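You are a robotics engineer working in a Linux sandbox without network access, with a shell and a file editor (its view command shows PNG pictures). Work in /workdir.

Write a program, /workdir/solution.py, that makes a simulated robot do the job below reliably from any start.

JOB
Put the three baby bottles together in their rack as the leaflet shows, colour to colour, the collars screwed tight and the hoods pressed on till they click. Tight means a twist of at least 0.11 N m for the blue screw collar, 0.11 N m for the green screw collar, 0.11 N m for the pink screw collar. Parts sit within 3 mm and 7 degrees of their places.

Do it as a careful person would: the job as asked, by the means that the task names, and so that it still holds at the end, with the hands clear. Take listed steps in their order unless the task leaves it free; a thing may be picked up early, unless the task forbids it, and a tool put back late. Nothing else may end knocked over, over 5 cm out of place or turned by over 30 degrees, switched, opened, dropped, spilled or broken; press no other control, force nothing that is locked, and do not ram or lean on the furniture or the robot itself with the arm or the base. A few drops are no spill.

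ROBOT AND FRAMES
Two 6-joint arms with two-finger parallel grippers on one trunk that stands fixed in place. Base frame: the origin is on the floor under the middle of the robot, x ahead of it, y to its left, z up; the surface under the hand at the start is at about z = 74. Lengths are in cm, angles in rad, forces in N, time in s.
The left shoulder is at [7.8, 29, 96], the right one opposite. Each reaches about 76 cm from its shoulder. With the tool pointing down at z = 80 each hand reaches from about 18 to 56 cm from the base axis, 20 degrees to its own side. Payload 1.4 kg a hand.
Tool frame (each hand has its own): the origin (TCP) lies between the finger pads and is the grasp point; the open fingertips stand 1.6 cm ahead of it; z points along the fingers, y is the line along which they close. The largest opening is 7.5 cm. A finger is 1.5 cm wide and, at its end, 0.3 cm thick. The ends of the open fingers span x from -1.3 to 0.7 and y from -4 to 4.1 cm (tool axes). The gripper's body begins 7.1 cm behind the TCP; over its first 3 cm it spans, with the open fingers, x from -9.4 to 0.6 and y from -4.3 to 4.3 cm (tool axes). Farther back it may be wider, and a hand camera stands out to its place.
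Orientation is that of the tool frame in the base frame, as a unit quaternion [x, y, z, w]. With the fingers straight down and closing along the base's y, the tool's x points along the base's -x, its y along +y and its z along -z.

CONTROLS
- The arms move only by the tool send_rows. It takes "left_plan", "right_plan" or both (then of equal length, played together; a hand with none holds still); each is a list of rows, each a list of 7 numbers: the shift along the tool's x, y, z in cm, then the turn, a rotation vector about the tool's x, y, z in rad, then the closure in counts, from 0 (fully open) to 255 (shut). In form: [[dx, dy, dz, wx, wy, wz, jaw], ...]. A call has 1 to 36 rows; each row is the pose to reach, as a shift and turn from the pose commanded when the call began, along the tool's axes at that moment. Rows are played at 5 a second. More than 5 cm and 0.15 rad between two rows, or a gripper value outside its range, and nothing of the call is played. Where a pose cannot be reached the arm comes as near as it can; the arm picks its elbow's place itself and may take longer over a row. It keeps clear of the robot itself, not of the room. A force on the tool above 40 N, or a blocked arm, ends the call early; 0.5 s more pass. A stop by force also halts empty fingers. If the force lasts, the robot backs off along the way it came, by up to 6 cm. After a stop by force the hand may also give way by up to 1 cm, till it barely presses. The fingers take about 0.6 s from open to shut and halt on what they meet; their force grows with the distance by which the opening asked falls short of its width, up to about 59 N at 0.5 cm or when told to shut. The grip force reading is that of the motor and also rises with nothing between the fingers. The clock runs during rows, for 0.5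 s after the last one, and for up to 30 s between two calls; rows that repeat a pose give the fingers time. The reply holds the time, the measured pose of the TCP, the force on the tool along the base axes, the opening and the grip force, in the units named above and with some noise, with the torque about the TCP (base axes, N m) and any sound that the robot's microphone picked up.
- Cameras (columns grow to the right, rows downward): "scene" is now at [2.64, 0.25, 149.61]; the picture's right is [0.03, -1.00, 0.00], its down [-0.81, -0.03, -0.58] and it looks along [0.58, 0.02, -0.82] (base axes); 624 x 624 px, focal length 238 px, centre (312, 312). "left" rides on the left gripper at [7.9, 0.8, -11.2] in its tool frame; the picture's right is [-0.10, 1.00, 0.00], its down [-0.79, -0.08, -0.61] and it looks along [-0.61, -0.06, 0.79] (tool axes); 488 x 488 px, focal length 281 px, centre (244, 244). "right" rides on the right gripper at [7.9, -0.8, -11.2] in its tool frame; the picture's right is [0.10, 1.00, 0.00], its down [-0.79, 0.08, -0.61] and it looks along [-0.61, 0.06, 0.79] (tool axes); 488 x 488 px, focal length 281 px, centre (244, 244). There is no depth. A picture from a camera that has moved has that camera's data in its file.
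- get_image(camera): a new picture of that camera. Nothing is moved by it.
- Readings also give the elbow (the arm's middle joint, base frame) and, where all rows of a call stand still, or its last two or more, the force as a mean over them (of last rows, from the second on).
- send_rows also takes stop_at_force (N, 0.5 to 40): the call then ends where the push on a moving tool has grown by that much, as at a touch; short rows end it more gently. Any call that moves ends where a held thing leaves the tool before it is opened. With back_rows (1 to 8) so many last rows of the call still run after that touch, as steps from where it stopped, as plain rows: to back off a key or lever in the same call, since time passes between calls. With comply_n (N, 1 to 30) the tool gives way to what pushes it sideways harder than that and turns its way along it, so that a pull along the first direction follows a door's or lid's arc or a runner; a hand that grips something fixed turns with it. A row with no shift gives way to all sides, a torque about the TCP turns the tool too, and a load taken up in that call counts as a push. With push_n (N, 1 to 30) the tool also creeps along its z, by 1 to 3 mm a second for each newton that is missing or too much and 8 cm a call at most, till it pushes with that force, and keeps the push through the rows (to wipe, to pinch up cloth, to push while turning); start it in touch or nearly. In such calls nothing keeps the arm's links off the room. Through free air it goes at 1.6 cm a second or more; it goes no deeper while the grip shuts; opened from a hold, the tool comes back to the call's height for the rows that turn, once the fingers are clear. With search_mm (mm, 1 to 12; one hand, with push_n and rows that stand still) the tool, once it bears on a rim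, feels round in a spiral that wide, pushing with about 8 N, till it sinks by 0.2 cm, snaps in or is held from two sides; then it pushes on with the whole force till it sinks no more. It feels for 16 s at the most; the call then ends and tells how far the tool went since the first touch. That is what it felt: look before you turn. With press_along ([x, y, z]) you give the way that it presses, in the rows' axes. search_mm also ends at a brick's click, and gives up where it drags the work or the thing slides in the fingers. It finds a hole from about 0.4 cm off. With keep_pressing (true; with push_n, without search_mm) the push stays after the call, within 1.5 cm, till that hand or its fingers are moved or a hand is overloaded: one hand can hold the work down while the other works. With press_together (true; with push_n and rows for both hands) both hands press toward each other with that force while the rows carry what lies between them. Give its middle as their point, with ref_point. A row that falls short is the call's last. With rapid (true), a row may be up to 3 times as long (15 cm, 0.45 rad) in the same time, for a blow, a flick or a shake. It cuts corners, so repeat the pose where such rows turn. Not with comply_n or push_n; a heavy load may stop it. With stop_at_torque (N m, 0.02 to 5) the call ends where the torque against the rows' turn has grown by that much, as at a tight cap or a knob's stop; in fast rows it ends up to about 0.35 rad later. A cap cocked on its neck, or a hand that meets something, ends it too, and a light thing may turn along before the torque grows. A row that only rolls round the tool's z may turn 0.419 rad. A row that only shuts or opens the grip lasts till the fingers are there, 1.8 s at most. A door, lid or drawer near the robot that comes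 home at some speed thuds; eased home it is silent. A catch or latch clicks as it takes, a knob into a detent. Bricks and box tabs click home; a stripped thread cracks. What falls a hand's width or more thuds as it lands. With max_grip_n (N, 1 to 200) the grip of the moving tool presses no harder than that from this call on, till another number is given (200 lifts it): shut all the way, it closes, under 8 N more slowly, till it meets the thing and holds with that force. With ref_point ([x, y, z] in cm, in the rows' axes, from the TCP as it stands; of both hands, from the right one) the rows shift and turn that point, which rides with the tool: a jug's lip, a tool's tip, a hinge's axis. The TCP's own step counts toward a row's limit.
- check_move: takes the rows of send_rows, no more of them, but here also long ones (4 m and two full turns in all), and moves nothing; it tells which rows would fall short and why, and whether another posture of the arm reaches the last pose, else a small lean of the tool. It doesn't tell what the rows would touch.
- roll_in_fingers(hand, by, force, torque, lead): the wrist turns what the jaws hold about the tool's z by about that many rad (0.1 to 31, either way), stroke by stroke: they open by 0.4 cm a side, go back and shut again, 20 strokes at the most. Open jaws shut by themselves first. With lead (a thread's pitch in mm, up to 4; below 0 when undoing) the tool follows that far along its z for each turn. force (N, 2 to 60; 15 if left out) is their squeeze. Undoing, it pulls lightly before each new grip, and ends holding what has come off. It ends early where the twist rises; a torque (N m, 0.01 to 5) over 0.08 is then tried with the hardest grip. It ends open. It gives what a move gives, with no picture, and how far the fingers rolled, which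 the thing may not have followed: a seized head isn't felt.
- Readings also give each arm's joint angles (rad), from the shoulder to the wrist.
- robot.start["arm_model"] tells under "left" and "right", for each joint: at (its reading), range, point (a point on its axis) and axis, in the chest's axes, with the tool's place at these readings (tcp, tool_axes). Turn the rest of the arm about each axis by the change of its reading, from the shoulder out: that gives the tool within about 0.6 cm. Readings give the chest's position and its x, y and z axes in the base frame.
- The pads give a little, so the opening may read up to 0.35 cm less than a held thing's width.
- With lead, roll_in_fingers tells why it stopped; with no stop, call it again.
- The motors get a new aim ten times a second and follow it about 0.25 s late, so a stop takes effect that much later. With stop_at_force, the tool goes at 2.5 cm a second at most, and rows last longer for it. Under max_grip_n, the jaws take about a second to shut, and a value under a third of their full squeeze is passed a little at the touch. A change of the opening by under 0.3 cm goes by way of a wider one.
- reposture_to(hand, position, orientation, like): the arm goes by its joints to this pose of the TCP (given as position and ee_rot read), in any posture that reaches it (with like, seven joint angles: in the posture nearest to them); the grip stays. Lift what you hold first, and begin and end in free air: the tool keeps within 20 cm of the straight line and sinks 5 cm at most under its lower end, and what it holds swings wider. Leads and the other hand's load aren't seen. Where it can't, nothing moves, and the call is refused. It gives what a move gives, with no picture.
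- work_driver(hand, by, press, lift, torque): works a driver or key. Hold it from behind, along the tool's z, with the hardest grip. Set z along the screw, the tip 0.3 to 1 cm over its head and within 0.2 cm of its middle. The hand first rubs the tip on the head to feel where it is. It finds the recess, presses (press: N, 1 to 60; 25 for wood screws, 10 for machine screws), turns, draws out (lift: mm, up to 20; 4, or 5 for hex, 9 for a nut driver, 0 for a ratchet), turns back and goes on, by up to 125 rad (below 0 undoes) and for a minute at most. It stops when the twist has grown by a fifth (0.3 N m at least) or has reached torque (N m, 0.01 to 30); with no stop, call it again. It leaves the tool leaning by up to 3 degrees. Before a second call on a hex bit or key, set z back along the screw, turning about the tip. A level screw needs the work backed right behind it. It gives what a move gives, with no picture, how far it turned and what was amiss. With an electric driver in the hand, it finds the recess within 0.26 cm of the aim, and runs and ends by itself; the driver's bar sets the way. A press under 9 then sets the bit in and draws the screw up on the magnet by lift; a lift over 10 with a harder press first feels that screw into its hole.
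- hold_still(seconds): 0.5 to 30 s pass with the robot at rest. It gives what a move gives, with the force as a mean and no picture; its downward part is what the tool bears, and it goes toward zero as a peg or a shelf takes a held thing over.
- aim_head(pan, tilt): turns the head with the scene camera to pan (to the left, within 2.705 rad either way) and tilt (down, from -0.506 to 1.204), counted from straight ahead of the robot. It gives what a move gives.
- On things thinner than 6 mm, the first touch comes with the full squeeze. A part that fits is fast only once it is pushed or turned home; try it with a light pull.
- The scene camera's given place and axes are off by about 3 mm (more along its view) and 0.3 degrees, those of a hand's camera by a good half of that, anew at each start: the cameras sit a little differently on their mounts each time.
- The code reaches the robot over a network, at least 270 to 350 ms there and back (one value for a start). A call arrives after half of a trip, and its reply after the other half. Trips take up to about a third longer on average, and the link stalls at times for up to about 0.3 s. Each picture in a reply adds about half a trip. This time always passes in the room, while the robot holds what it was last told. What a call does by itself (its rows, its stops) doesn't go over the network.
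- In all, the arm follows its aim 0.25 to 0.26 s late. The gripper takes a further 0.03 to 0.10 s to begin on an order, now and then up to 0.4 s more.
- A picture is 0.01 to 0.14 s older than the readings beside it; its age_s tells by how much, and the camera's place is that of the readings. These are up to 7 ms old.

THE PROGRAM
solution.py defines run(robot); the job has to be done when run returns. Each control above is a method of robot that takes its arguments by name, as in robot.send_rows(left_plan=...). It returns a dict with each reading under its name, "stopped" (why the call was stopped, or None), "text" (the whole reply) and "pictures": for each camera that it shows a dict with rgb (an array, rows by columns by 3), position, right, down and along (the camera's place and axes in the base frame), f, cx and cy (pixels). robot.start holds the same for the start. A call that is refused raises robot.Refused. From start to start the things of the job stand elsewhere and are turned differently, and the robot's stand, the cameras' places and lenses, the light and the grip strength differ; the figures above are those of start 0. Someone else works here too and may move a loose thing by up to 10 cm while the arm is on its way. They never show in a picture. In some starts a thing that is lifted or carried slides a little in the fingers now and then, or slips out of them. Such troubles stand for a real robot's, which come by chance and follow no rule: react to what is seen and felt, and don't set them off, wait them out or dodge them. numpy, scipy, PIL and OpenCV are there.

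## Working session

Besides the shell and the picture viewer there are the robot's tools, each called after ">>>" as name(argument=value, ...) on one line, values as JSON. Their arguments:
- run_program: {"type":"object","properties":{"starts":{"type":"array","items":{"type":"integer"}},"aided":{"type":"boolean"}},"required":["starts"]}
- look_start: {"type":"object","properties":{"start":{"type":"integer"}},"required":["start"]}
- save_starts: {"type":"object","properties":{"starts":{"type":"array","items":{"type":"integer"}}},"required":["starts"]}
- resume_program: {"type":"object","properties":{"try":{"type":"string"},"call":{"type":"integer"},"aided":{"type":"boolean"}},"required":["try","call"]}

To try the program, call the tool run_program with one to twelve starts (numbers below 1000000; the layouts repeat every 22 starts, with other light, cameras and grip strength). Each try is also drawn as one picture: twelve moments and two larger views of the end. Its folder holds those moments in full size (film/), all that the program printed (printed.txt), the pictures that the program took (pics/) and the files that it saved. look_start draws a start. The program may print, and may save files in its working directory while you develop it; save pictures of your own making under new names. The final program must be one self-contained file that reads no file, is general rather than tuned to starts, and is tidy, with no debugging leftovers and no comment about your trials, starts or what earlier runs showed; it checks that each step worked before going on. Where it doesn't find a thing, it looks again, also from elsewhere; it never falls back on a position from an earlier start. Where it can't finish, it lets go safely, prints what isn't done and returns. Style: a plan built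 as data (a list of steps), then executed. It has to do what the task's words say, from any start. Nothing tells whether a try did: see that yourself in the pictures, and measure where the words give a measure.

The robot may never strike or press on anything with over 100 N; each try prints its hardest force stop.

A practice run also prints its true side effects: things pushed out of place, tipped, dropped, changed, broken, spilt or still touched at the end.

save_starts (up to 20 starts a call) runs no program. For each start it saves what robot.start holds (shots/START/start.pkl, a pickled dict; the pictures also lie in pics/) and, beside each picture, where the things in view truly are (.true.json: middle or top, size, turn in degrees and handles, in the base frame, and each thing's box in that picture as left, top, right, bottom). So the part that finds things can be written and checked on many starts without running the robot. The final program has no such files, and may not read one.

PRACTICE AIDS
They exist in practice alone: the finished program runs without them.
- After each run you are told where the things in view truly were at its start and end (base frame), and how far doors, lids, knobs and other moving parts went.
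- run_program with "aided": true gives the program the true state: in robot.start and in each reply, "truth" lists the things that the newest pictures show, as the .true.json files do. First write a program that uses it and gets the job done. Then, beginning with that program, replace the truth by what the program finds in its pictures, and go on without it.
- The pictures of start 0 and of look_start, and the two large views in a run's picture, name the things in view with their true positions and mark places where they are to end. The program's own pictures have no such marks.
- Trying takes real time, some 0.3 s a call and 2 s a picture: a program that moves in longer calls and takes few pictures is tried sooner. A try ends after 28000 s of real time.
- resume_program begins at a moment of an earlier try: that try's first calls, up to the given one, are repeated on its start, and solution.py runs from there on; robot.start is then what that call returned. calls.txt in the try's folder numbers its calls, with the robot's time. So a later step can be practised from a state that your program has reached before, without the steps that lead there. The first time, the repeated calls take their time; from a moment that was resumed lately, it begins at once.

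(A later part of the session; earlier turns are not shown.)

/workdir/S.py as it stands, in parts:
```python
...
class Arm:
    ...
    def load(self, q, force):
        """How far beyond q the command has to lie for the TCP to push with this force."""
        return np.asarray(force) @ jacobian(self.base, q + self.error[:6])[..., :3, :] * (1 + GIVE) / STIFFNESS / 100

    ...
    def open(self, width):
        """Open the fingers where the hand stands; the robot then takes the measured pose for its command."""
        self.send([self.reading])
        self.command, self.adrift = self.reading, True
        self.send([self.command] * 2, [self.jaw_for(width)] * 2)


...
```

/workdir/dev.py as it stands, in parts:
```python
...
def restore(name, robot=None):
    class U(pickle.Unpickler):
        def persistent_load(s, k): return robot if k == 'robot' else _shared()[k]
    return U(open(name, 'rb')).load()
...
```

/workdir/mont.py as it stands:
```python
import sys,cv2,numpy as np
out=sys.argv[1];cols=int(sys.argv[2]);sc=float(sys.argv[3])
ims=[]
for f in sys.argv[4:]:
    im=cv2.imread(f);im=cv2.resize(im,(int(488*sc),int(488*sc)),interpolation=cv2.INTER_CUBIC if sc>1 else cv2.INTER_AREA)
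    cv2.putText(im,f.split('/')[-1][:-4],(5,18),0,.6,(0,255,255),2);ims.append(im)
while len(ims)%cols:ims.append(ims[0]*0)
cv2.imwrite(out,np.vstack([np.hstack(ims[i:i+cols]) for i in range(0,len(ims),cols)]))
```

>>> run_program(starts=[23,25,28,31,33,36], aided=true)

```text
start 23: the program ran to its end; ended at 1645 s after 1022 calls; force stops 0; side effects: none; picture: runs/030_start23/film.png
truly, at the start (base frame, cm): blue baby bottle middle [35.0, 38.1, 78.9], turned -171.0 degrees; vent tube middle [64.2, 31.0, 75.3], turned 21.0 degrees; vent insert middle [62.9, 18.3, 75.7], turned -136.0 degrees; bottle teat middle [32.9, -11.6, 76.3], turned 18.0 degrees; green baby bottle middle [50.1, 22.6, 79.7], turned 150.0 degrees; vent tube middle [38.0, -4.5, 75.3], turned 52.0 degrees; vent insert middle [59.7, 0.2, 74.9], turned 106.0 degrees; bottle teat middle [73.2, -36.3, 76.3], turned 74.0 degrees; pink baby bottle middle [37.7, 6.6, 79.7], turned 5.0 degrees; vent tube middle [45.9, 31.3, 75.7], turned 135.0 degrees; vent insert middle [61.3, -14.9, 74.9], turned 49.0 degrees; bottle teat middle [33.9, -21.6, 76.3], turned 132.0 degrees; blue screw collar middle [52.7, -34.5, 76.1], turned 53.0 degrees; blue teat hood middle [41.2, -50.3, 77.2], turned -79.0 degrees; green screw collar middle [41.4, -19.5, 75.3], turned -5.0 degrees; green teat hood middle [61.5, -52.0, 77.2], turned 135.0 degrees
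truly, at the end (base frame, cm): blue baby bottle middle [51.4, -2.9, 79.7], turned -49.0 degrees; vent tube middle [51.1, -21.2, 81.3], turned -176.0 degrees; vent insert middle [51.3, -2.8, 85.8], turned 15.0 degrees; green baby bottle middle [51.5, -12.0, 79.7], turned -120.0 degrees; vent tube middle [51.5, -12.0, 81.3], turned -152.0 degrees; vent insert middle [51.5, -12.0, 85.8], turned -107.0 degrees; bottle teat middle [51.2, -21.2, 87.1], turned -164.0 degrees; pink baby bottle middle [51.3, -21.2, 79.7], turned 102.0 degrees; vent tube middle [51.3, -2.9, 81.3], turned -145.0 degrees; vent insert middle [51.1, -21.2, 85.8], turned 126.0 degrees; blue screw collar middle [51.4, -2.9, 84.8], turned -98.0 degrees; blue teat hood middle [51.4, -2.9, 87.8], turned -19.0 degrees; green screw collar middle [51.5, -12.0, 84.8], turned 99.0 degrees; green teat hood middle [51.5, -12.0, 87.8], turned 168.0 degrees; pink screw collar middle [51.3, -21.2, 84.8], turned -19.0 degrees; pink teat hood middle [51.3, -21.2, 87.8], turned -86.0 degrees
seat hood (green): the green hood does not go into its seat

start 25: the program ran to its end; ended at 1586 s after 951 calls; force stops 0; side effects: bb tube1 broken; bb tube2 broken; picture: runs/030_start25/film.png
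truly, at the start (base frame, cm): blue baby bottle middle [57.0, 6.1, 78.9], turned 0.0 degrees; vent tube middle [35.0, 28.7, 76.1], turned -42.0 degrees; vent insert middle [37.6, -1.0, 74.9], turned 62.0 degrees; bottle teat middle [30.2, -7.4, 76.3], turned 20.0 degrees; green baby bottle middle [44.9, 41.3, 78.9], turned 50.0 degrees; vent tube middle [37.2, 15.1, 76.1], turned 12.0 degrees; vent insert middle [52.9, 11.6, 75.7], turned 168.0 degrees; bottle teat middle [27.0, -30.8, 76.8], turned 144.0 degrees; pink baby bottle middle [29.2, 12.0, 79.7], turned 164.0 degrees; vent tube middle [43.5, 31.3, 76.1], turned 134.0 degrees; vent insert middle [38.0, 43.3, 74.9], turned 99.0 degrees; bottle teat middle [50.6, -39.3, 77.1], turned 133.0 degrees; blue screw collar middle [60.6, -41.9, 75.7], turned 72.0 degrees; blue teat hood middle [51.9, -47.4, 77.2], turned 26.0 degrees; green screw collar middle [37.2, -36.2, 76.1], turned -65.0 degrees; green teat hood middle [56.6, -19.1, 76.4], turned -52.0 degrees
truly, at the end (base frame, cm): blue baby bottle middle [46.9, 2.1, 79.7], turned 143.0 degrees; vent tube middle [46.7, -7.2, 81.3], turned -90.0 degrees; green baby bottle middle [46.7, -7.1, 79.7], turned 147.0 degrees; vent tube middle [46.9, -16.5, 81.3], turned -138.0 degrees; pink baby bottle middle [46.7, -16.5, 79.7], turned -89.0 degrees; vent tube middle [46.8, 2.0, 81.3], turned -165.0 degrees; blue screw collar middle [46.9, 2.1, 84.8], turned -103.0 degrees; blue teat hood middle [46.9, 2.1, 87.8], turned 81.0 degrees; green screw collar middle [46.7, -7.1, 84.8], turned 121.0 degrees; green teat hood middle [46.7, -7.1, 87.8], turned -28.0 degrees; pink screw collar middle [46.7, -16.5, 84.8], turned -75.0 degrees; pink teat hood middle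 [46.7, -16.5, 87.8], turned -59.0 degrees; teat board middle [43.4, -37.7, 74.4], turned -90.0 degrees; bottle board middle [43.4, 23.3, 76.4], turned -90.0 degrees
seat tube (green): the tube does not go into its seat
seat insert (blue): the insert is not where it was

start 28: the program ran to its end; ended at 1451 s after 786 calls; force stops 0; side effects: bb tube0 on the floor; picture: runs/030_start28/film.png
truly, at the start (base frame, cm): blue baby bottle middle [28.9, -0.3, 78.9], turned 140.0 degrees; vent tube middle [21.6, 25.0, 75.7], turned 132.0 degrees; vent insert middle [21.2, 35.5, 74.9], turned 146.0 degrees; bottle teat middle [42.8, -33.1, 77.1], turned 59.0 degrees; green baby bottle middle [49.8, 24.7, 79.7], turned 145.0 degrees; vent tube middle [26.1, 42.1, 75.7], turned -172.0 degrees; vent insert middle [34.8, 24.3, 75.7], turned -77.0 degrees; bottle teat middle [42.9, -40.6, 77.1], turned 152.0 degrees; pink baby bottle middle [32.1, 35.4, 79.7], turned 86.0 degrees; vent tube middle [35.4, 9.7, 75.3], turned -13.0 degrees; bottle teat middle [50.9, -8.1, 76.3], turned 89.0 degrees; blue screw collar middle [68.7, -42.3, 75.3], turned -5.0 degrees; blue teat hood middle [57.5, -32.4, 76.4], turned -46.0 degrees; green screw collar middle [30.9, -31.8, 76.1], turned 23.0 degrees; green teat hood middle [52.1, -48.0, 76.4], turned -87.0 degrees; pink screw collar middle [31.2, -10.5, 75.3], turned 105.0 degrees
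truly, at the end (base frame, cm): blue baby bottle middle [41.1, 7.1, 79.7], turned -50.0 degrees; vent insert middle [21.2, 35.5, 74.9], turned 146.0 degrees; bottle teat middle [41.1, -2.2, 87.1], turned -116.0 degrees; green baby bottle middle [41.1, -2.3, 79.7], turned -108.0 degrees; vent tube middle [41.1, -2.3, 81.3], turned 173.0 degrees; bottle teat middle [41.1, 7.0, 87.1], turned 3.0 degrees; pink baby bottle middle [41.2, -11.4, 79.7], turned 23.0 degrees; vent tube middle [41.1, 7.0, 81.3], turned -142.0 degrees; bottle teat middle [50.9, -8.1, 76.3], turned 89.0 degrees; blue screw collar middle [41.1, 7.1, 84.8], turned -172.0 degrees; blue teat hood middle [41.1, 7.1, 87.8], turned 6.0 degrees; green screw collar middle [41.1, -2.3, 84.8], turned -167.0 degrees; green teat hood middle [41.1, -2.3, 87.8], turned -21.0 degrees; pink screw collar middle [31.2, -10.5, 75.3], turned 105.0 degrees; pink teat hood middle [24.7, -40.7, 77.2], turned -69.0 degrees; teat board middle [38.4, -32.7, 74.4], turned -90.0 degrees
seat tube (pink): the tube is not where it was
seat tube (pink): no tube was found for the pink bottle
seat tube (pink): no tube was found for the pink bottle
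seat tube (pink): no tube was found for the pink bottle
seat tube (pink): no tube was found for the pink bottle
seat tube (pink): no tube was found for the pink bottle
not done: seat tube (pink)
not done: seat insert (pink)
not done: seat teat (pink)
not done: seat collar (pink)
not done: screw collar (pink)
not done: seat hood (pink)
not done: press hood (pink)

start 31: the program ran to its end; ended at 1361 s after 779 calls; force stops 0; side effects: none; picture: runs/030_start31/film.png
truly, at the start (base frame, cm): blue baby bottle middle [77.1, 18.5, 78.9], turned -32.0 degrees; vent tube middle [36.9, -15.5, 75.3], turned -131.0 degrees; vent insert middle [38.5, 1.1, 75.7], turned 158.0 degrees; bottle teat middle [60.5, -26.1, 76.3], turned 10.0 degrees; green baby bottle middle [58.3, 2.2, 79.7], turned 3.0 degrees; vent tube middle [60.7, -13.5, 75.3], turned -21.0 degrees; vent insert middle [52.0, 2.2, 75.7], turned -74.0 degrees; bottle teat middle [63.4, -64.4, 76.3], turned 2.0 degrees; pink baby bottle middle [34.5, -5.7, 78.9], turned -159.0 degrees; vent tube middle [44.7, 27.2, 75.6], turned 134.0 degrees; vent insert middle [66.7, 31.7, 74.9], turned 60.0 degrees; bottle teat middle [42.4, -38.0, 77.1], turned -54.0 degrees; blue screw collar middle [40.6, -65.2, 75.3], turned 28.0 degrees; blue teat hood middle [41.3, -53.4, 77.2], turned 176.0 degrees; green screw collar middle [32.5, -23.5, 75.3], turned 13.0 degrees; green teat hood middle [57.0, -41.6, 77.2], turned -130.0 degrees
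truly, at the end (base frame, cm): blue baby bottle middle [51.3, -8.0, 79.7], turned 97.0 degrees; vent tube middle [51.2, -17.1, 81.3], turned -112.0 degrees; bottle teat middle [51.2, -7.9, 87.1], turned 159.0 degrees; green baby bottle middle [51.3, -17.1, 79.7], turned 132.0 degrees; vent tube middle [51.0, -26.3, 81.3], turned -17.0 degrees; bottle teat middle [51.0, -26.3, 87.1], turned -176.0 degrees; pink baby bottle middle [51.1, -26.3, 79.7], turned -46.0 degrees; vent tube middle [51.2, -7.9, 81.3], turned -149.0 degrees; vent insert middle [51.1, -7.9, 85.8], turned 177.0 degrees; bottle teat middle [51.2, -17.1, 87.1], turned 119.0 degrees; blue screw collar middle [51.3, -8.0, 84.8], turned -107.0 degrees; blue teat hood middle [51.3, -8.0, 87.8], turned -120.0 degrees; green screw collar middle [51.3, -17.1, 84.8], turned 153.0 degrees; green teat hood middle [51.3, -17.1, 87.8], turned -105.0 degrees; pink screw collar middle [51.1, -26.3, 84.8], turned 90.0 degrees; pink teat hood middle [51.1, -26.3, 87.8], turned 126.0 degrees
seat bottle (blue): the blue bottle is not where it was
seat teat (blue): the fingers missed the teat

start 33: the program ran to its end; ended at 2122 s after 1407 calls; force stops 0; side effects: bb tube0 broken; picture: runs/030_start33/film.png
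truly, at the start (base frame, cm): blue baby bottle middle [67.0, 19.2, 76.5], turned -93.0 degrees; vent tube middle [58.9, 34.5, 75.3], turned -88.0 degrees; vent insert middle [50.6, 27.8, 75.7], turned 120.0 degrees; bottle teat middle [36.5, -44.1, 77.1], turned -137.0 degrees; green baby bottle middle [58.1, -3.4, 78.9], turned -114.0 degrees; vent tube middle [32.4, -11.1, 75.3], turned 105.0 degrees; vent insert middle [28.9, 35.1, 74.9], turned 169.0 degrees; bottle teat middle [45.8, -59.3, 76.3], turned -92.0 degrees; pink baby bottle middle [50.8, 10.5, 79.7], turned 100.0 degrees; vent tube middle [33.8, 22.2, 76.1], turned -126.0 degrees; bottle teat middle [45.6, -48.0, 77.1], turned 104.0 degrees; blue screw collar middle [35.9, -33.1, 76.1], turned -1.0 degrees; blue teat hood middle [34.7, -19.7, 76.4], turned -169.0 degrees; green screw collar middle [54.8, -63.5, 75.3], turned 33.0 degrees; green teat hood middle [37.2, -58.6, 76.4], turned 106.0 degrees; pink screw collar middle [59.6, -45.6, 75.9], turned 56.0 degrees
truly, at the end (base frame, cm): blue baby bottle middle [46.3, -2.9, 79.7], turned 81.0 degrees; vent tube middle [46.3, -3.0, 81.3], turned 133.0 degrees; vent insert middle [46.3, -3.0, 85.8], turned -131.0 degrees; bottle teat middle [36.5, -44.1, 77.1], turned -137.0 degrees; green baby bottle middle [46.2, -12.2, 79.7], turned 18.0 degrees; vent tube middle [46.2, -21.3, 81.3], turned 90.0 degrees; vent insert middle [49.6, -38.3, 75.7], turned 17.0 degrees; bottle teat middle [46.3, -3.0, 87.1], turned 107.0 degrees; pink baby bottle middle [46.1, -21.4, 79.7], turned 62.0 degrees; vent tube middle [46.2, -12.2, 81.3], turned -39.0 degrees; vent insert middle [46.2, -12.2, 85.8], turned -135.0 degrees; bottle teat middle [46.2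, -12.2, 87.1], turned -75.0 degrees; blue screw collar middle [46.3, -2.9, 84.8], turned 172.0 degrees; blue teat hood middle [46.3, -2.9, 87.8], turned -147.0 degrees; green screw collar middle [46.2, -12.2, 84.8], turned -130.0 degrees; green teat hood middle [46.2, -12.2, 87.8], turned 174.0 degrees
seat insert (blue): the insert does not go into its seat
seat insert (pink): the insert does not go into its seat
seat insert (pink): the insert does not go into its seat
seat insert (pink): the insert does not go into its seat
seat insert (pink): the insert does not go into its seat
seat insert (pink): the insert does not go into its seat
seat insert (pink): the insert does not go into its seat
not done: seat insert (pink)
not done: seat teat (pink)
not done: seat collar (pink)
not done: screw collar (pink)
not done: seat hood (pink)
not done: press hood (pink)

start 36: the program ran to its end; ended at 1657 s after 928 calls; force stops 0; side effects: bb tube0 broken; bb tube1 broken; picture: runs/030_start36/film.png
truly, at the start (base frame, cm): blue baby bottle middle [36.8, 34.4, 79.7], turned -129.0 degrees; vent tube middle [60.5, 17.6, 75.7], turned -108.0 degrees; vent insert middle [53.9, -4.8, 74.9], turned 144.0 degrees; bottle teat middle [40.7, -56.8, 76.3], turned -25.0 degrees; green baby bottle middle [61.5, 48.5, 78.9], turned -89.0 degrees; vent tube middle [57.6, 4.2, 75.8], turned -72.0 degrees; vent insert middle [37.1, 13.7, 75.7], turned -13.0 degrees; bottle teat middle [29.2, -6.6, 76.3], turned 26.0 degrees; pink baby bottle middle [33.9, 3.5, 78.9], turned 64.0 degrees; vent insert middle [53.5, 46.1, 74.9], turned 89.0 degrees; bottle teat middle [36.5, -15.2, 76.3], turned -112.0 degrees; blue screw collar middle [28.8, -51.7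, 75.7], turned 63.0 degrees; blue teat hood middle [72.5, -39.3, 76.4], turned 7.0 degrees; green screw collar middle [46.3, -45.3, 76.1], turned -125.0 degrees; green teat hood middle [56.4, -47.5, 77.2], turned 110.0 degrees; pink screw collar middle [30.5, -34.2, 76.1], turned 59.0 degrees
truly, at the end (base frame, cm): blue baby bottle middle [46.3, 2.1, 79.7], turned -32.0 degrees; vent tube middle [46.3, 2.0, 81.3], turned -96.0 degrees; green baby bottle middle [46.1, -7.1, 79.7], turned 4.0 degrees; vent tube middle [46.2, -16.3, 81.3], turned -104.0 degrees; pink baby bottle middle [46.1, -16.4, 79.7], turned -172.0 degrees; vent tube middle [46.1, -7.2, 81.3], turned -166.0 degrees; blue screw collar middle [46.3, 2.1, 84.8], turned -2.0 degrees; blue teat hood middle [46.3, 2.1, 87.8], turned 53.0 degrees; green screw collar middle [46.1, -7.1, 84.8], turned 64.0 degrees; green teat hood middle [46.1, -7.1, 87.8], turned 143.0 degrees; pink screw collar middle [46.1, -16.4, 84.8], turned -165.0 degrees; pink teat hood middle [46.1, -16.4, 87.8], turned -12.0 degrees; teat board middle [43.4, -37.7, 74.4], turned -90.0 degrees; bottle board middle [43.4, 23.3, 76.4], turned -90.0 degrees
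seat tube (pink): the tube is not where it was
```

```bash
cd /workdir && for d in runs/030_*; do echo == $d; grep -E "TROUBLE|END|CRASH" $d/log.txt | cut -c1-220 | head -30; done
```

```text
== runs/030_start23
TROUBLE seat hood green the green hood does not go into its seat
END t=1644.4 cpu=148 MB 323
== runs/030_start25
TROUBLE seat tube green the tube does not go into its seat
TROUBLE seat insert blue the insert is not where it was
END t=1585.4 cpu=119 MB 325
== runs/030_start28
TROUBLE seat tube pink the tube is not where it was
TROUBLE seat tube pink no tube was found for the pink bottle
TROUBLE seat tube pink no tube was found for the pink bottle
TROUBLE seat tube pink no tube was found for the pink bottle
TROUBLE seat tube pink no tube was found for the pink bottle
TROUBLE seat tube pink no tube was found for the pink bottle
END t=1451.3 cpu=166 MB 425
== runs/030_start31
TROUBLE seat bottle blue the blue bottle is not where it was
TROUBLE seat teat blue the fingers missed the teat
END t=1360.4 cpu=106 MB 320
== runs/030_start33
TROUBLE seat insert blue the insert does not go into its seat
TROUBLE seat insert pink the insert does not go into its seat
TROUBLE seat insert pink the insert does not go into its seat
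TROUBLE seat insert pink the insert does not go into its seat
TROUBLE seat insert pink the insert does not go into its seat
TROUBLE seat insert pink the insert does not go into its seat
TROUBLE seat insert pink the insert does not go into its seat
END t=2122.0 cpu=199 MB 324
== runs/030_start36
TROUBLE seat tube pink the tube is not where it was
END t=1656.5 cpu=137 MB 465
```

```bash
cd /workdir && for s in 23 25 28 31 33 36; do echo == $s; grep -E "^(PICK|SET_IN|SET_DOWN) tube|!!" runs/030_start$s/log.txt | cut -c1-170 | grep -v "snap" | head -24; done; grep -n -i "GRIP\b\|GRIPS" src_v2/80_job.py | head
```

```text
== 23
PICK tube [45.47 31.46 75.92] t87 left lean 78 w4.02 d0 final True fall 1.00 rest [51.22 -3.14 76.79] t0
SET_IN tube [45.63 31.5  80.14] t84 left lean 77 w3.62 d0 final True fall 1.20 rest [51.23 -3.14 76.79] t0
PICK tube [37.89 -4.59 75.31] t79 left lean 90 w4.02 d0 final True fall 0.90 rest [ 51.14 -12.39  76.78] t0
SET_IN tube [38.04 -5.   79.05] t78 left lean 90 w3.59 d0 final True fall 0.90 rest [ 51.14 -12.38  76.78] t0
PICK tube [63.96 31.09 75.35] t79 left lean 114 w0.82 d2.5 final False fall 0.05 rest [34.32 12.78 75.23] t79
SET_DOWN tube [63.72 30.98 79.47] t81 left lean 113 w0.79 d2.5 final False fall 0.05 rest [34.32 12.78 75.23] t79
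PICK tube [38.11 10.59 76.12] t79 left lean 72 w4.02 d0 final True fall 1.10 rest [ 51.23 -21.73  76.78] t0
SET_IN tube [37.45 10.95 80.17] t78 left lean 71 w3.66 d0 final True fall 1.20 rest [ 51.23 -21.72  76.78] t0
== 25
PICK tube [43.21 31.6  76.05] t78 left lean 72 w4.02 d0 final True fall 1.10 rest [45.93  2.01 76.79] t0
  #133 t=232.1 !!  heard: crack
SET_IN tube [43.25 31.52 79.88] t77 left lean 72 w3.42 d0 final True fall 1.20 rest [45.93  2.01 76.79] t0
PICK tube [34.67 29.03 76.1 ] t79 left lean -48 w0.82 d1.5 final True fall 1.30 rest [45.83 -7.4  76.78] t0
SET_IN tube [34.66 28.8  80.07] t78 left lean -48 w0.77 d1.5 final True fall 1.40 rest [45.82 -7.4  76.78] t0
SET_DOWN tube [46.48 -6.81 96.31] t17 left lean -47 w0.77 d1.5 final False fall 0.05 rest [55.14 32.21 75.23] t79
PICK tube [50.77 32.21 76.12] t79 left lean -60 w4.02 d0 final True fall 1.50 rest [45.82 -7.4  76.78] t0
SET_IN tube [50.14 32.38 80.02] t78 left lean -60 w3.74 d0 final True fall 1.50 rest [45.82 -7.4  76.78] t0
PICK tube [36.68 15.08 76.13] t78 left lean 84 w4.02 d0 final True fall 0.90 rest [ 45.83 -16.6   76.79] t0
  #371 t=560.2 !!  heard: crack
SET_IN tube [36.88 14.55 79.69] t76 left lean 82 w3.41 d0 final True fall 1.40 rest [ 45.83 -16.6   76.79] t0
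== 28
  #134 t=225.1 !!  heard: thud
PICK tube [35.73  9.4  75.35] t78 left lean 54 w4.02 d0.6 final True fall 1.10 rest [41.46  6.69 76.8 ] t0
SET_IN tube [35.95  9.15 79.45] t78 left lean 54 w3.69 d0.6 final True fall 1.10 rest [41.43  6.68 76.8 ] t0
PICK tube [26.19 41.91 75.71] t84 left lean 72 w4.02 d0 final True fall 1.10 rest [41.37 -2.56 76.79] t0
  #203 t=335.5 !!  the left forearm leant on something, up to 8 N
  #205 t=338.9 !!  the left forearm leant on something, up to 10 N
  #209 t=345.8 !!  the left forearm leant on something, up to 5 N
SET_IN tube [26.4  41.92 79.72] t82 left lean 71 w3.70 d0 final True fall 1.20 rest [41.37 -2.57 76.79] t0
PICK tube [49.19 23.92 79.26] t180 left lean 138 w0.82 d1.5 final False fall 0.05 rest [40.7  18.86 75.23] t79
== 31
PICK tube [44.76 27.49 75.9 ] t88 left lean 78 w4.02 d0 final True fall 1.00 rest [51.52 -7.81 76.79] t0
SET_IN tube [44.79 27.42 80.11] t84 left lean 78 w3.71 d0 final True fall 1.20 rest [51.53 -7.81 76.79] t0
PICK tube [ 36.98 -15.41  75.32] t78 right lean 72 w4.02 d0 final True fall 1.00 rest [ 51.45 -17.07  76.78] t0
SET_IN tube [ 37.14 -15.03  79.17] t78 right lean 71 w3.64 d0 final True fall 1.30 rest [ 51.45 -17.08  76.78] t0
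PICK tube [ 60.72 -13.24  75.3 ] t78 right lean -30 w4.02 d0.6 final True fall 1.10 rest [ 51.28 -26.44  76.79] t0
SET_IN tube [ 61.02 -13.4   79.25] t78 right lean -30 w3.66 d0.6 final True fall 1.10 rest [ 51.27 -26.44  76.79] t0
== 33
PICK tube [58.33 35.01 75.31] t79 left lean -36 w4.02 d0 final True fall 1.50 rest [45.92 -2.75 76.78] t0
  #147 t=269.4 !!  heard: crack
SET_IN tube [58.37 35.07 79.21] t78 left lean -35 w3.48 d0 final True fall 1.80 rest [45.91 -2.75 76.78] t0
PICK tube [34.43 23.53 76.09] t79 left lean -48 w4.02 d0 final True fall 1.50 rest [ 45.81 -11.94  76.79] t0
SET_IN tube [34.67 23.77 80.04] t78 left lean -47 w3.67 d0 final True fall 1.50 rest [ 45.8  -11.94  76.79] t0
PICK tube [ 32.04 -10.82  75.3 ] t79 left lean 90 w4.02 d0.6 final True fall 0.90 rest [ 46.02 -21.18  76.81] t0
SET_IN tube [ 31.98 -10.45  78.85] t79 left lean 90 w3.70 d0.6 final True fall 1.00 rest [ 46.02 -21.19  76.79] t0
== 36
PICK tube [60.56 17.91 75.73] t72 left lean -36 w4.02 d0 final True fall 1.50 rest [46.12  2.22 76.79] t0
  #182 t=318.9 !!  heard: crack
SET_IN tube [60.68 18.02 79.82] t72 left lean -36 w3.40 d0 final True fall 1.60 rest [46.13  2.22 76.79] t0
PICK tube [56.21 29.66 76.11] t78 left lean 72 w4.02 d0 final True fall 1.00 rest [46.22 -7.14 76.79] t0
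SET_IN tube [56.29 29.68 80.09] t78 left lean 72 w3.63 d0 final True fall 1.10 rest [46.22 -7.14 76.79] t0
PICK tube [33.28  3.33 78.46] t180 right lean -126 w4.02 d0.6 final False fall 0.05 rest [ 42.18 -27.69  75.23] t79
PICK tube [57.79  3.85 75.31] t79 left lean -66 w4.02 d0.6 final False fall 0.05 rest [36.21 -7.93 74.43] t79
SET_DOWN tube [57.66  4.13 79.27] t79 left lean -67 w3.53 d0.6 final False fall 0.05 rest [36.21 -7.93 74.43] t79
SET_DOWN tube [36.24 -3.57 79.2 ] t85 left lean -74 w3.53 d0.6 final False fall 0.05 rest [36.21 -7.93 74.43] t79
PICK tube [36.21 -3.56 75.32] t79 right lean 72 w4.02 d0 final True fall 1.10 rest [ 46.31 -16.28  76.76] t0
  #282 t=520.1 !!  heard: crack
SET_IN tube [36.38 -3.97 79.28] t78 right lean 72 w3.46 d0 final True fall 1.30 rest [ 46.31 -16.27  76.76] t0
27:CARRY_GRIP, SCREW_GRIP, SCREW_PRESS, TIGHT_TWIST = 20, 45, 16, 0.25
169:            tool = thing.pose() @ leg.grip
180:        if world.look(arm, [thing]).support[thing] < 0.3 or change(before, thing.local, leg.grip[2, 3])[0] > 0.8:
184:        arm.close(CARRY_GRIP)
266:    def stance_at(self, colour, kind, grips, width, spans):
267:        """The easiest of these grips on a seated part, with an arm and a run of spins that turns clockwise."""
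270:            for grip in grips:
271:                q, costs = effort(arm, shift(pos(stack[kind].local) + np.outer([0, 5], UP))[:, None] @ rot(2, SPINS) @ grip)
276:                    choices.append((worth.min(), arm, grip, runs[worth.argmin()] * SPINS[1]))
277:        cost, arm, grip, spins = min(choices, key=lambda choice: choice[0])
```

```bash
cd /workdir && for s in 23 25 28 31 33 36; do echo == $s; awk '/^PICK tube/{p=1} /closed/{if(p)print; p=0}' runs/030_start$s/log.txt | tr '\n' ';'; echo; done; ls runs/030_start25 | grep -v step; cat tmp/seg.sh
```

```text
== 23
  #142 closed 3.52 34.6;  #167 closed 3.49 36.4;  #195 closed 0.69 42.1;  #211 closed 3.56 39.7;
== 25
  #132 closed 3.47 44.3;  #157 closed 0.67 42.0;  #343 closed 3.64 38.9;  #371 closed 3.44 42.6;
== 28
  #182 closed 3.59 36.6;  #208 closed 3.6 37.3;  #467 closed 2.16 41.5;
== 31
  #150 closed 3.67 39.2;  #177 closed 3.54 35.4;  #202 closed 3.57 37.9;
== 33
  #147 closed 3.42 39.1;  #171 closed 3.57 34.7;  #206 closed 3.6 36.3;
== 36
  #181 closed 3.45 42.9;  #205 closed 3.53 38.2;  #264 closed 3.43 38.8;  #282 closed 3.36 41.3;
calls.pkl
calls.txt
film
film.png
log.txt
pics
printed.txt
snap
solution.py
#!/bin/bash
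# seg.sh run from to : compact log between call numbers
awk -v a=$2 -v b=$3 '{ if (match($0,/#[0-9]+/)) n=substr($0,RSTART+1,RLENGTH-1)+0; if (n>=a && n<=b) print }' runs/$1/log.txt | sed -E 's/ F \[[^]]*\] T \[[^]]*\]//; s/ dw \[[^]]*\]//; s/ t=[0-9.]+//; s/  +/ /g; s/\[ /[/g; s/ \]/]/g' | cut -c1-${4:-200}
```

```bash
cd /workdir && grep FOUND runs/030_start28/log.txt | head -1 | cut -c1-700; bash tmp/seg.sh 030_start28 118 140; echo; bash tmp/seg.sh 030_start28 198 212
```

```text
FOUND blue collar[ 69 -43]t0 green collar[ 31 -32]t0 pink collar[ 31 -11]t0 blue hood[ 57 -33]t0 green hood[ 52 -49]t0 pink hood[ 24 -41]t3 insert[35 24]t0 insert[21 35]t0 insert[37 41]t2 blue bottle[29 -1]t0 green bottle[50 24]t0 pink bottle[32 35]t0 teat[51 -9]t0 teat[ 43 -34]t0 teat[ 43 -41]t0 tube[36  9]t79 tube[26 42]t84 tube[49 24]t180 MISSING {}
 #118 l 2r at [41.13 -2.31 83.08] miss [0.05 -0.04 0.12] dq [0 -3 0 -1 0 0] w 5.02
 #119 l 2r at [41.19 -2.33 82.39] miss [0.22 -0.16 0.01] dq [0 0 -1 -10 -2 0] w 5.02
 dipped [-0.08 0.14 1.01]
 #120 LOOK q=0.84 n=922 l dp [-0.09 0.04 -0.05] green bottle:[-0.01 -0. 0.]/0d s0.83n220 ERR [0.18 -0.3 0.15] t1/2
 sits True green bottle [-0.09 0.08 0.95] t1.4 1.3
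 #121 l 4r at [40.96 -2.24 81.45] miss [-0.14 0.04 -0.02] dq [-1 -1 3 2 1 -4] w 5.02
 ENTER green bottle True
 #124 l 7r at [41.19 -2.42 88.27] miss [0.17 -0.12 0.47] dq [0 -6 -7 0 0 2] w 6.91
 #125 LOOK q=0.84 n=1027 l dp [0.01 0.02 0.07] green bottle:[-0.06 0.04 -0.04]/0d s0.86n189 ERR [0.31 -0.34 -0.04] t0/0
 sits True green bottle [-0.08 0.05 -0.04] t0.0
STEP seat bottle pink #125 cpu=40
PICK pink bottle [32.13 34.91 79.7] t0 left lean 24 w5.10 d0 final True fall 0.00 rest [41.46 -11.89 74.8] t0
 #127 l 13r at [30.36 34.59 88.04] miss [-0.23 -0.02 -0.23] dq [-2 4 4 2 -3 3] w 6.91
 #128 LOOK q=0.71 n=686 l dp [-0.39 -0.11 0.01] pink bottle:[0.19 0.19 0.]/0d s0.82n215 tube:[0.27 0.38 -0.01]/2d s0.89n96 ERR [0.22 -0.3 0.] t0/0
 seek pink bottle r2 -> 0.60 [32.32 35.1 79.7] t0
 seek tube r13 -> -0.05 [49.14 23.96 79.26] t180
 #129 l 8r at [31.83 35.07 82.64] miss [-0.12 0.04 -0.01] dq [0 -3 3 1 -2 6] w 6.91
 #130 LOOK q=0.74 n=720 l dp [-0.16 0.05 -0.04] pink bottle:[-0.02 0.03 0.]/0d s0.82n268 ERR [0.2 -0.27 0.] t0/0
 #131 l 5r at [32.09 35.17 81.56] miss [-0.09 0.07 0.09] dq [3 -5 1 4 0 -1] w 6.91
 #132 l 2r at [32.1 35.11 81.48] miss [-0.07 0.01 0.] dq [1 0 -1 4 0 -1] w 6.91
 #133 closed 4.9 41.2
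 #134 !! heard: thud
 #134 l 5r at [32.18 35.11 85.54] miss [0.08 0.01 0.08] dq [0 -4 2 -4 0 -2] w 4.9
 second guess pink bottle 0.67 -> kept
 #135 LOOK q=0.58 n=646 l dp [-0.1 -0. 0.02] pink bottle:[-0.2 -0.07 0.09]/2d s0.67n262 ERR [0.25 -0.28 -0.] t2/0
SET_IN pink bottle [32.35 35.12 83.8] t2 left lean 22 w5.00 d0 final True fall 0.00 rest [41.46 -11.9 74.8] t0
 #136 l 17r at [41.1 -12.15 86.27] miss [-0.27 -0.41 -0.19] dq [-7 20 -32 16 7 4] w 4.9
 second guess pink bottle 0.63 -> kept
 #137 LOOK q=0.83 n=855 l dp [-0.33 -0.04 -0.25] pink bottle:[0. 0.01 -0.01]/0d s0.63n266 ERR [0.31 -0.43 -0.04] t1/3
 #138 l 4r at [41.11 -11.64 83.83] miss [-0.28 0.12 -0.52] dq [-1 10 -1 7 4 -3] w 4.9
 second guess pink bottle 0.60 -> kept
 #139 LOOK q=0.79 n=915 l dp [0.08 0.04 0.07] pink bottle:[0. 0.01 -0.]/0d s0.60n265 ERR [0.28 -0.42 -0.04] t1/3
 #140 l 2r at [41.38 -11.76 84.04] miss [-0.18 0.21 -0.31] dq [0 5 1 8 1 0] w 4.9

 #200 l 4r at [40.62 7.14 88.6] miss [-0.18 0.1 -0.31] dq [0 4 2 6 2 2] w 5.5
 #201 LOOK q=0.83 n=888 l dp [0.04 0.02 0.1] tube:[0.01 -0.02 0.11]/0d s0.91n123 ERR [0.37 -0.34 0.06] t0/0
 sits True tube [0.03 -0.03 0.11] t0.2
STEP seat tube green #201 cpu=57
 plan tube cost inf legs 0 sites 2
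 plan tube cost inf legs 0 sites 2
PICK tube [26.19 41.91 75.71] t84 left lean 72 w4.02 d0 final True fall 1.10 rest [41.37 -2.56 76.79] t0
 #203 !! the left forearm leant on something, up to 8 N
 #203 l 22r at [26.11 45.2 81.73] miss [0.6 -0.59 0.18] dq [-36 -8 -1 2 -5 -1] w 5.92
 #204 LOOK q=0.86 n=323 l dp [0.44 0.22 -0.] tube:[0.07 -0.02 -0.02]/0d s0.86n135 ERR [0.35 -0.11 0.01] t84/84
 seek tube r2 -> 0.57 [26.25 41.89 75.71] t84
 #205 !! the left forearm leant on something, up to 10 N
 #205 l 7r at [25.57 45.2 77.69] miss [-0.07 -0.17 -0.07] dq [-3 2 3 2 -2 -6] w 5.92
 #206 LOOK q=0.91 n=362 l dp [-0.06 0. -0.03] tube:[0.02 -0.01 -0.]/0d s0.96n181 ERR [0.37 -0.13 0.01] t84/84
 #207 l 5r at [25.67 45.29 76.63] miss [-0.02 0.05 0.05] dq [3 -1 0 1 2 2] w 5.92
 #208 closed 3.6 37.3
 #209 !! the left forearm leant on something, up to 5 N
 #209 l 5r at [25.69 45.33 80.61] miss [0.02 0.03 0.07] dq [-1 -2 -1 2 -2 -2] w 3.6
 second guess tube 0.69 -> kept
 #210 LOOK q=0.87 n=286 l dp [0.08 -0.01 0.01] tube:[-0.06 -0.02 0.14]/1d s0.69n192 ERR [0.4 -0.08 0.02] t82/84
SET_IN tube [26.4 41.92 79.72] t82 left lean 71 w3.70 d0 final True fall 1.20 rest [41.37 -2.57 76.79] t0
 #211 l 25r at [36.65 2. 95.14] miss [-0.21 -0.04 -0.15] dq [-8 -3 -5 22 -10 -1] w 3.6
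 second guess tube 0.65 -> 0.79 TAKEN
 #212 LOOK q=0.77 n=506 l dp [-0.07 0. -0.09] tube:[-0.18 -0.04 0.2]/1d s0.79n187 ERR [0.49 -0.57 0.3] t1/2
```

View /workdir/runs/030_start28/film.png

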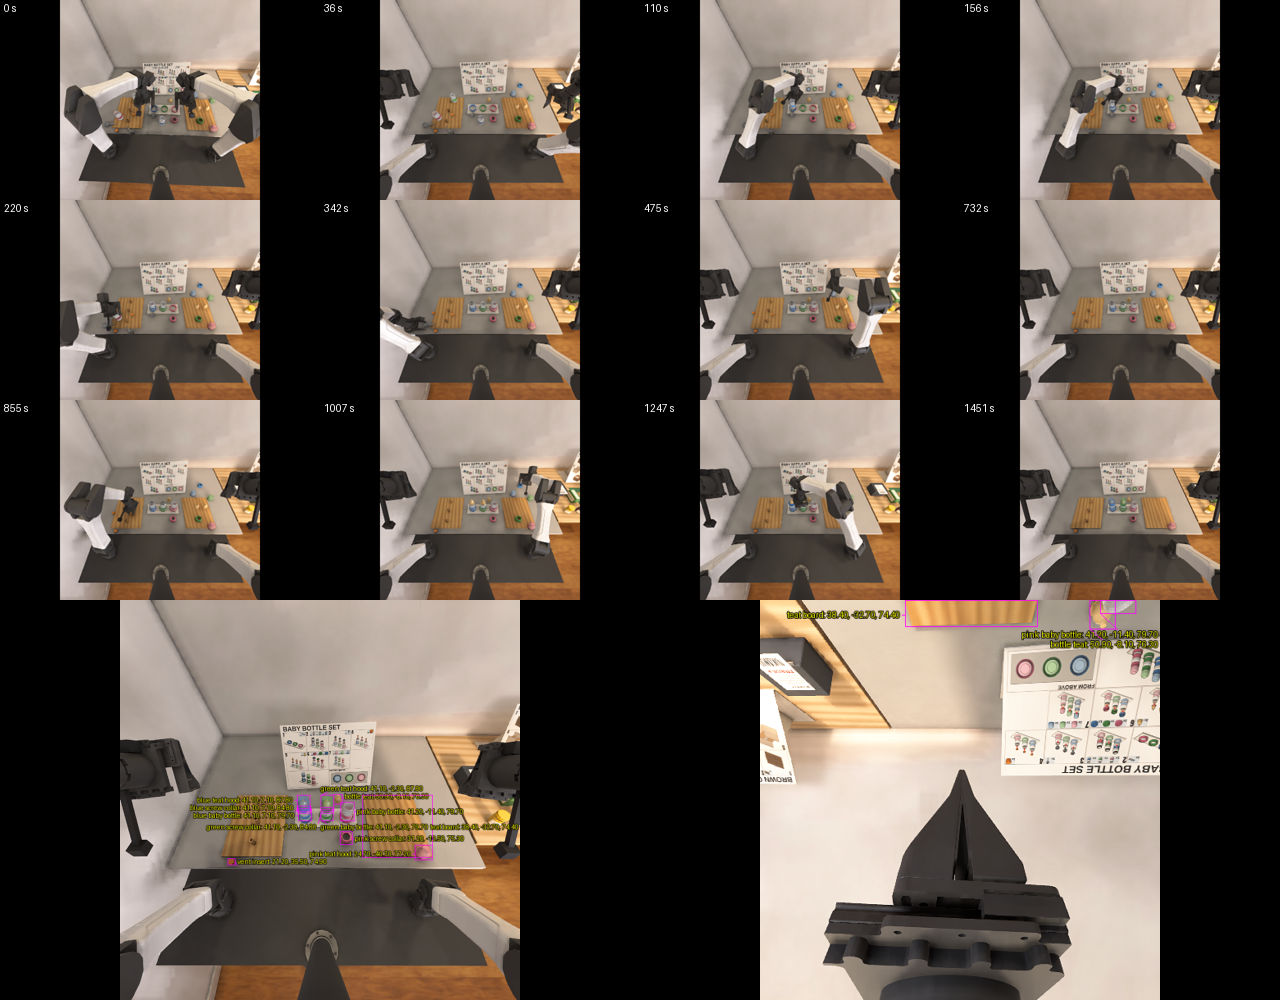

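```bash
cd /workdir && ls runs/030_start28/snap/*.jpg | head -22 | xargs -n1 basename | tr '\n' ' '; cat > tmp/track.py <<'E'
from dev import *
run, name = sys.argv[1], sys.argv[2]; lo, hi = (int(a) for a in sys.argv[3:5]); last=None
for f in sorted(glob.glob(f'/workdir/runs/{run}/snap/*.pkl')):
    n=int(f[-8:-4])
    if lo<=n<=hi:
        w, arm, p, truth = restore(f)
        s=' '.join(f"{t['centre']} t{t['tilt']} y{t['yaw']};" for t in truth or [] if name in t['name'])
        if s!=last: print(n, s)
        last=s
E
cd tmp && python3 track.py 030_start28 tube 0 140; cd .. && python3 mont.py tmp/m.png 3 0.5 runs/030_start28/snap/{0008,0010,0012,0128,0130,0135}.jpg
```

```text
0006.jpg 0008.jpg 0010.jpg 0012.jpg 0014.jpg 0016.jpg 0019.jpg 0021.jpg 0023.jpg 0025.jpg 0027.jpg 0030.jpg 0032.jpg 0038.jpg 0040.jpg 0042.jpg 0046.jpg 0052.jpg 0058.jpg 0064.jpg 0070.jpg 0075.jpg 6 [21.6, 25.0, 75.7] t84 y132.0; [26.1, 42.1, 75.7] t84 y-172.0; [35.4, 9.7, 75.3] t78 y-13.0;
111 [21.6, 25.0, 75.7] t84 y132.0; [25.9, 42.0, 75.7] t84 y-171.0; [35.4, 9.7, 75.3] t78 y-13.0;
135 [10.0, 24.6, 4.5] t180 y99.0; [25.9, 42.0, 75.7] t84 y-171.0; [35.4, 9.7, 75.3] t78 y-13.0;
```

View /workdir/tmp/m.png

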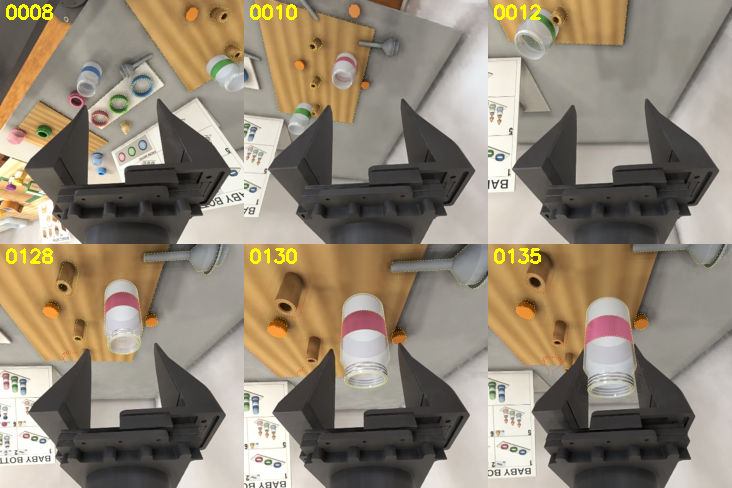

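```bash
cd /workdir/tmp && python3 track.py 030_start28 board 0 800; python3 track.py 030_start28 "baby bottle" 0 140 | head -30;  python3 track.py 030_start28 "insert" 0 240; cd ..; bash tmp/seg.sh 030_start28 100 112; grep -n "" runs/030_start28/calls.txt | sed -n 126,136p; python3 - <<'E'
import json,glob
for t in json.load(open(glob.glob('/workdir/shots/6/pics/*scene.true.json')[0])):
    if 'board' in t['name'] or 'rack' in t['name'] or 'table' in t['name'] or 'tube' in t['name']: print(t)
E
```

```text
6 
6 [28.9, -0.3, 78.9] t0 y140.0; [49.8, 24.7, 79.7] t0 y145.0; [32.1, 35.4, 79.7] t0 y86.0;
38 [29.1, -0.4, 83.0] t0 y140.0; [49.8, 24.7, 79.7] t0 y145.0; [32.1, 35.4, 79.7] t0 y86.0;
40 [41.2, 7.6, 84.4] t1 y161.0; [49.8, 24.7, 79.7] t0 y145.0; [32.1, 35.4, 79.7] t0 y86.0;
42 [41.0, 7.2, 82.6] t0 y161.0; [49.8, 24.7, 79.7] t0 y145.0; [32.1, 35.4, 79.7] t0 y86.0;
46 [41.5, 6.7, 82.9] t1 y162.0; [49.8, 24.7, 79.7] t0 y145.0; [32.1, 35.4, 79.7] t0 y86.0;
52 [41.2, 7.0, 81.2] t1 y160.0; [49.8, 24.7, 79.7] t0 y145.0; [32.1, 35.4, 79.7] t0 y86.0;
58 [41.1, 7.1, 81.3] t1 y161.0; [49.8, 24.7, 79.7] t0 y145.0; [32.1, 35.4, 79.7] t0 y86.0;
64 [41.0, 7.1, 81.4] t1 y161.0; [49.8, 24.7, 79.7] t0 y145.0; [32.1, 35.4, 79.7] t0 y86.0;
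70 [41.1, 7.0, 81.2] t1 y161.0; [49.8, 24.7, 79.7] t0 y145.0; [32.1, 35.4, 79.7] t0 y86.0;
75 [41.4, 6.9, 83.0] t1 y161.0; [49.8, 24.7, 79.7] t0 y145.0; [32.1, 35.4, 79.7] t0 y86.0;
84 [41.0, 7.1, 81.4] t1 y161.0; [49.8, 24.7, 79.7] t0 y145.0; [32.1, 35.4, 79.7] t0 y86.0;
91 [41.7, 6.7, 82.7] t1 y160.0; [49.8, 24.7, 79.7] t0 y145.0; [32.1, 35.4, 79.7] t0 y86.0;
95 [41.2, 7.0, 80.8] t1 y160.0; [49.8, 24.7, 79.7] t0 y145.0; [32.1, 35.4, 79.7] t0 y86.0;
100 [41.1, 7.1, 79.7] t0 y159.0; [49.8, 24.7, 79.7] t0 y145.0; [32.1, 35.4, 79.7] t0 y86.0;
111 [41.1, 7.1, 79.7] t0 y159.0; [49.9, 24.7, 83.8] t0 y145.0; [32.1, 35.4, 79.7] t0 y86.0;
113 [41.1, 7.1, 79.7] t0 y159.0; [40.9, -2.6, 83.3] t2 y112.0; [32.1, 35.4, 79.7] t0 y86.0;
115 [41.1, 7.1, 79.7] t0 y159.0; [41.2, -2.3, 82.4] t0 y112.0; [32.1, 35.4, 79.7] t0 y86.0;
120 [41.1, 7.1, 79.7] t0 y159.0; [41.2, -2.2, 80.5] t2 y112.0; [32.1, 35.4, 79.7] t0 y86.0;
125 [41.1, 7.1, 79.7] t0 y159.0; [41.1, -2.2, 79.7] t0 y113.0; [32.1, 35.4, 79.7] t0 y86.0;
135 [41.1, 7.1, 79.7] t0 y159.0; [41.1, -2.2, 79.7] t0 y113.0; [32.1, 35.4, 83.8] t0 y86.0;
137 [41.1, 7.1, 79.7] t0 y159.0; [41.1, -2.2, 79.7] t0 y113.0; [40.7, -11.9, 84.3] t3 y22.0;
139 [41.1, 7.1, 79.7] t0 y159.0; [41.1, -2.2, 79.7] t0 y113.0; [41.0, -11.3, 82.2] t3 y23.0;
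6 [21.2, 35.5, 74.9] t0 y146.0; [34.8, 24.3, 75.7] t0 y-77.0;
10 [21.2, 35.5, 74.9] t0 y146.0; [34.8, 24.3, 75.7] t0 y-77.0; [36.7, 41.5, 74.9] t0 y180.0;
12 [21.2, 35.5, 74.9] t0 y146.0; [34.8, 24.3, 75.7] t0 y-77.0;
19 [21.2, 35.5, 74.9] t0 y146.0; [34.8, 24.3, 75.7] t0 y-77.0; [36.7, 41.5, 74.9] t0 y180.0;
21 [21.2, 35.5, 74.9] t0 y146.0; [34.8, 24.3, 75.7] t0 y-77.0;
128 [21.2, 35.5, 74.9] t0 y146.0; [34.8, 24.3, 75.7] t0 y-77.0; [36.7, 41.5, 74.9] t0 y180.0;
137 [21.2, 35.5, 74.9] t0 y146.0; [34.8, 24.3, 75.7] t0 y-77.0;
204 [21.2, 35.5, 74.9] t0 y146.0; [34.8, 24.3, 75.7] t0 y-77.0; [36.7, 41.5, 74.9] t0 y180.0;
212 [21.2, 35.5, 74.9] t0 y146.0; [34.8, 24.3, 75.7] t0 y-77.0;
229 [21.2, 35.5, 74.9] t0 y146.0; [34.8, 24.3, 75.7] t0 y-77.0; [36.7, 41.5, 74.9] t0 y180.0;
232 [21.2, 35.5, 74.9] t0 y146.0; [34.8, 24.3, 75.7] t0 y-77.0;
234 [21.2, 35.5, 74.9] t0 y146.0; [34.8, 24.3, 75.7] t0 y-77.0; [36.7, 41.5, 74.9] t0 y180.0;
236 [21.2, 35.5, 74.9] t0 y146.0; [34.8, 24.3, 75.7] t0 y-77.0;
240 [21.2, 35.5, 74.9] t0 y146.0; [34.8, 24.3, 75.7] t0 y-77.0; [36.7, 41.5, 74.9] t0 y180.0;
 #100 LOOK q=0.86 n=974 l dp [0.01 -0.06 0.09] blue bottle:[-0.04 0.01 -0.02]/0d s0.84n179 ERR [0.32 -0.37 -0.02] t0/0
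 sits True blue bottle [-0.08 0.03 -0.02] t0.2
STEP seat bottle green #100 cpu=35
PICK green bottle [50.09 24.31 79.7] t0 left lean 12 w5.10 d0 final True fall 0.00 rest [41.47 -2.6 74.8] t0
 #102 l 7r at [48.93 24.72 87.91] miss [-0.39 0.34 -0.35] dq [6 1 11 4 -2 -5] w 6.92
 #103 LOOK q=0.75 n=459 l dp [0. 0.03 -0.01] green bottle:[0.1 0.04 0.]/0d s0.86n190 ERR [0.39 -0.36 0.] t0/0
 seek green bottle r2 -> 0.55 [50.19 24.34 79.7] t0
 seek tube r13 -> 0.32 [49.15 23.95 79.26] t180
 #104 l 8r at [49.68 24.37 82.53] miss [-0.33 0.02 -0.16] dq [-2 4 -1 12 -5 0] w 6.92
 #105 LOOK q=0.71 n=533 l dp [-0.12 0.02 -0.09] green bottle:[0.04 0.02 0.]/0d s0.81n245 ERR [0.42 -0.34 0.] t0/0
 #106 l 5r at [50.04 24.28 81.4] miss [-0.12 -0.09 -0.09] dq [-1 0 5 -2 2 -8] w 6.92
 #107 l 2r at [50.52 24.3 81.69] miss [0.36 -0.03 0.2] dq [0 2 -12 0 -1 -5] w 6.92
 #108 l 2r at [50.02 24.4 81.38] miss [-0.14 0.04 -0.11] dq [0 -2 8 -4 0 4] w 6.92
 #109 closed 5.02 41.1
 #110 l 5r at [50.02 24.43 85.41] miss [0.15 -0.02 0.03] dq [0 2 -5 -1 0 1] w 5.02
 second guess arm 0.42 -> 0.61 TAKEN
 #111 LOOK q=0.61 n=452 l dp [-0.14 0.25 0.33] green bottle:[0. 0.03 -0.]/0d s0.80n249 ERR [0.37 -0.08 0.28] t1/0
SET_IN green bottle [50.27 24.62 84.08] t1 left lean 12 w5.12 d0 final True fall 0.00 rest [41.48 -2.6 74.8] t0
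 #112 l 14r at [40.77 -2.45 85.57] miss [-0.4 -0.07 -0.8] dq [-6 21 -8 9 0 -5] w 5.02
126:126 208.5 s reposture_to
127:127 212.2 s send_rows
128:128 212.6 s get_image
129:129 217.2 s send_rows
130:130 217.5 s get_image
131:131 220.0 s send_rows
132:132 221.2 s send_rows
133:133 223.0 s send_rows
134:134 225.1 s send_rows
135:135 225.4 s get_image
136:136 230.8 s send_rowsTraceback (most recent call last):
  File "<stdin>", line 3, in <module>
TypeError: string indices must be integers, not 'str'
```

```bash
cd /workdir && python3 mont.py tmp/m.png 2 1.3 runs/030_start28/snap/{0105,0111,0130,0135}.jpg; python3 - <<'E'
import json,glob
j=json.load(open(glob.glob('/workdir/shots/6/pics/*scene.true.json')[0]))
print(type(j), list(j)[:5])
for k,v in j.items():
    if isinstance(v,list):
        for t in v:
            if isinstance(t,dict) and ('board' in t['name'] or 'rack' in t['name'] or 'table' in t['name'] or 'tube' in t['name']): print(t)
E
```

```text
<class 'dict'> ['time_s', 'things']
{'name': 'vent tube', 'centre': [21.6, 25.0, 75.7], 'size': [4.1, 4.1, 9.0], 'yaw': 132.0, 'tilt': 84, 'foot_top_z': [72.3, 79.0], 'box': [201, 363, 228, 388]}
{'name': 'vent tube', 'centre': [26.1, 42.1, 75.7], 'size': [4.1, 4.1, 9.0], 'yaw': -172.0, 'tilt': 84, 'foot_top_z': [73.1, 78.2], 'box': [126, 349, 167, 365]}
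{'name': 'vent tube', 'centre': [35.4, 9.7, 75.3], 'size': [4.1, 4.1, 9.0], 'yaw': -13.0, 'tilt': 78, 'foot_top_z': [72.0, 78.5], 'box': [264, 320, 297, 335]}
```

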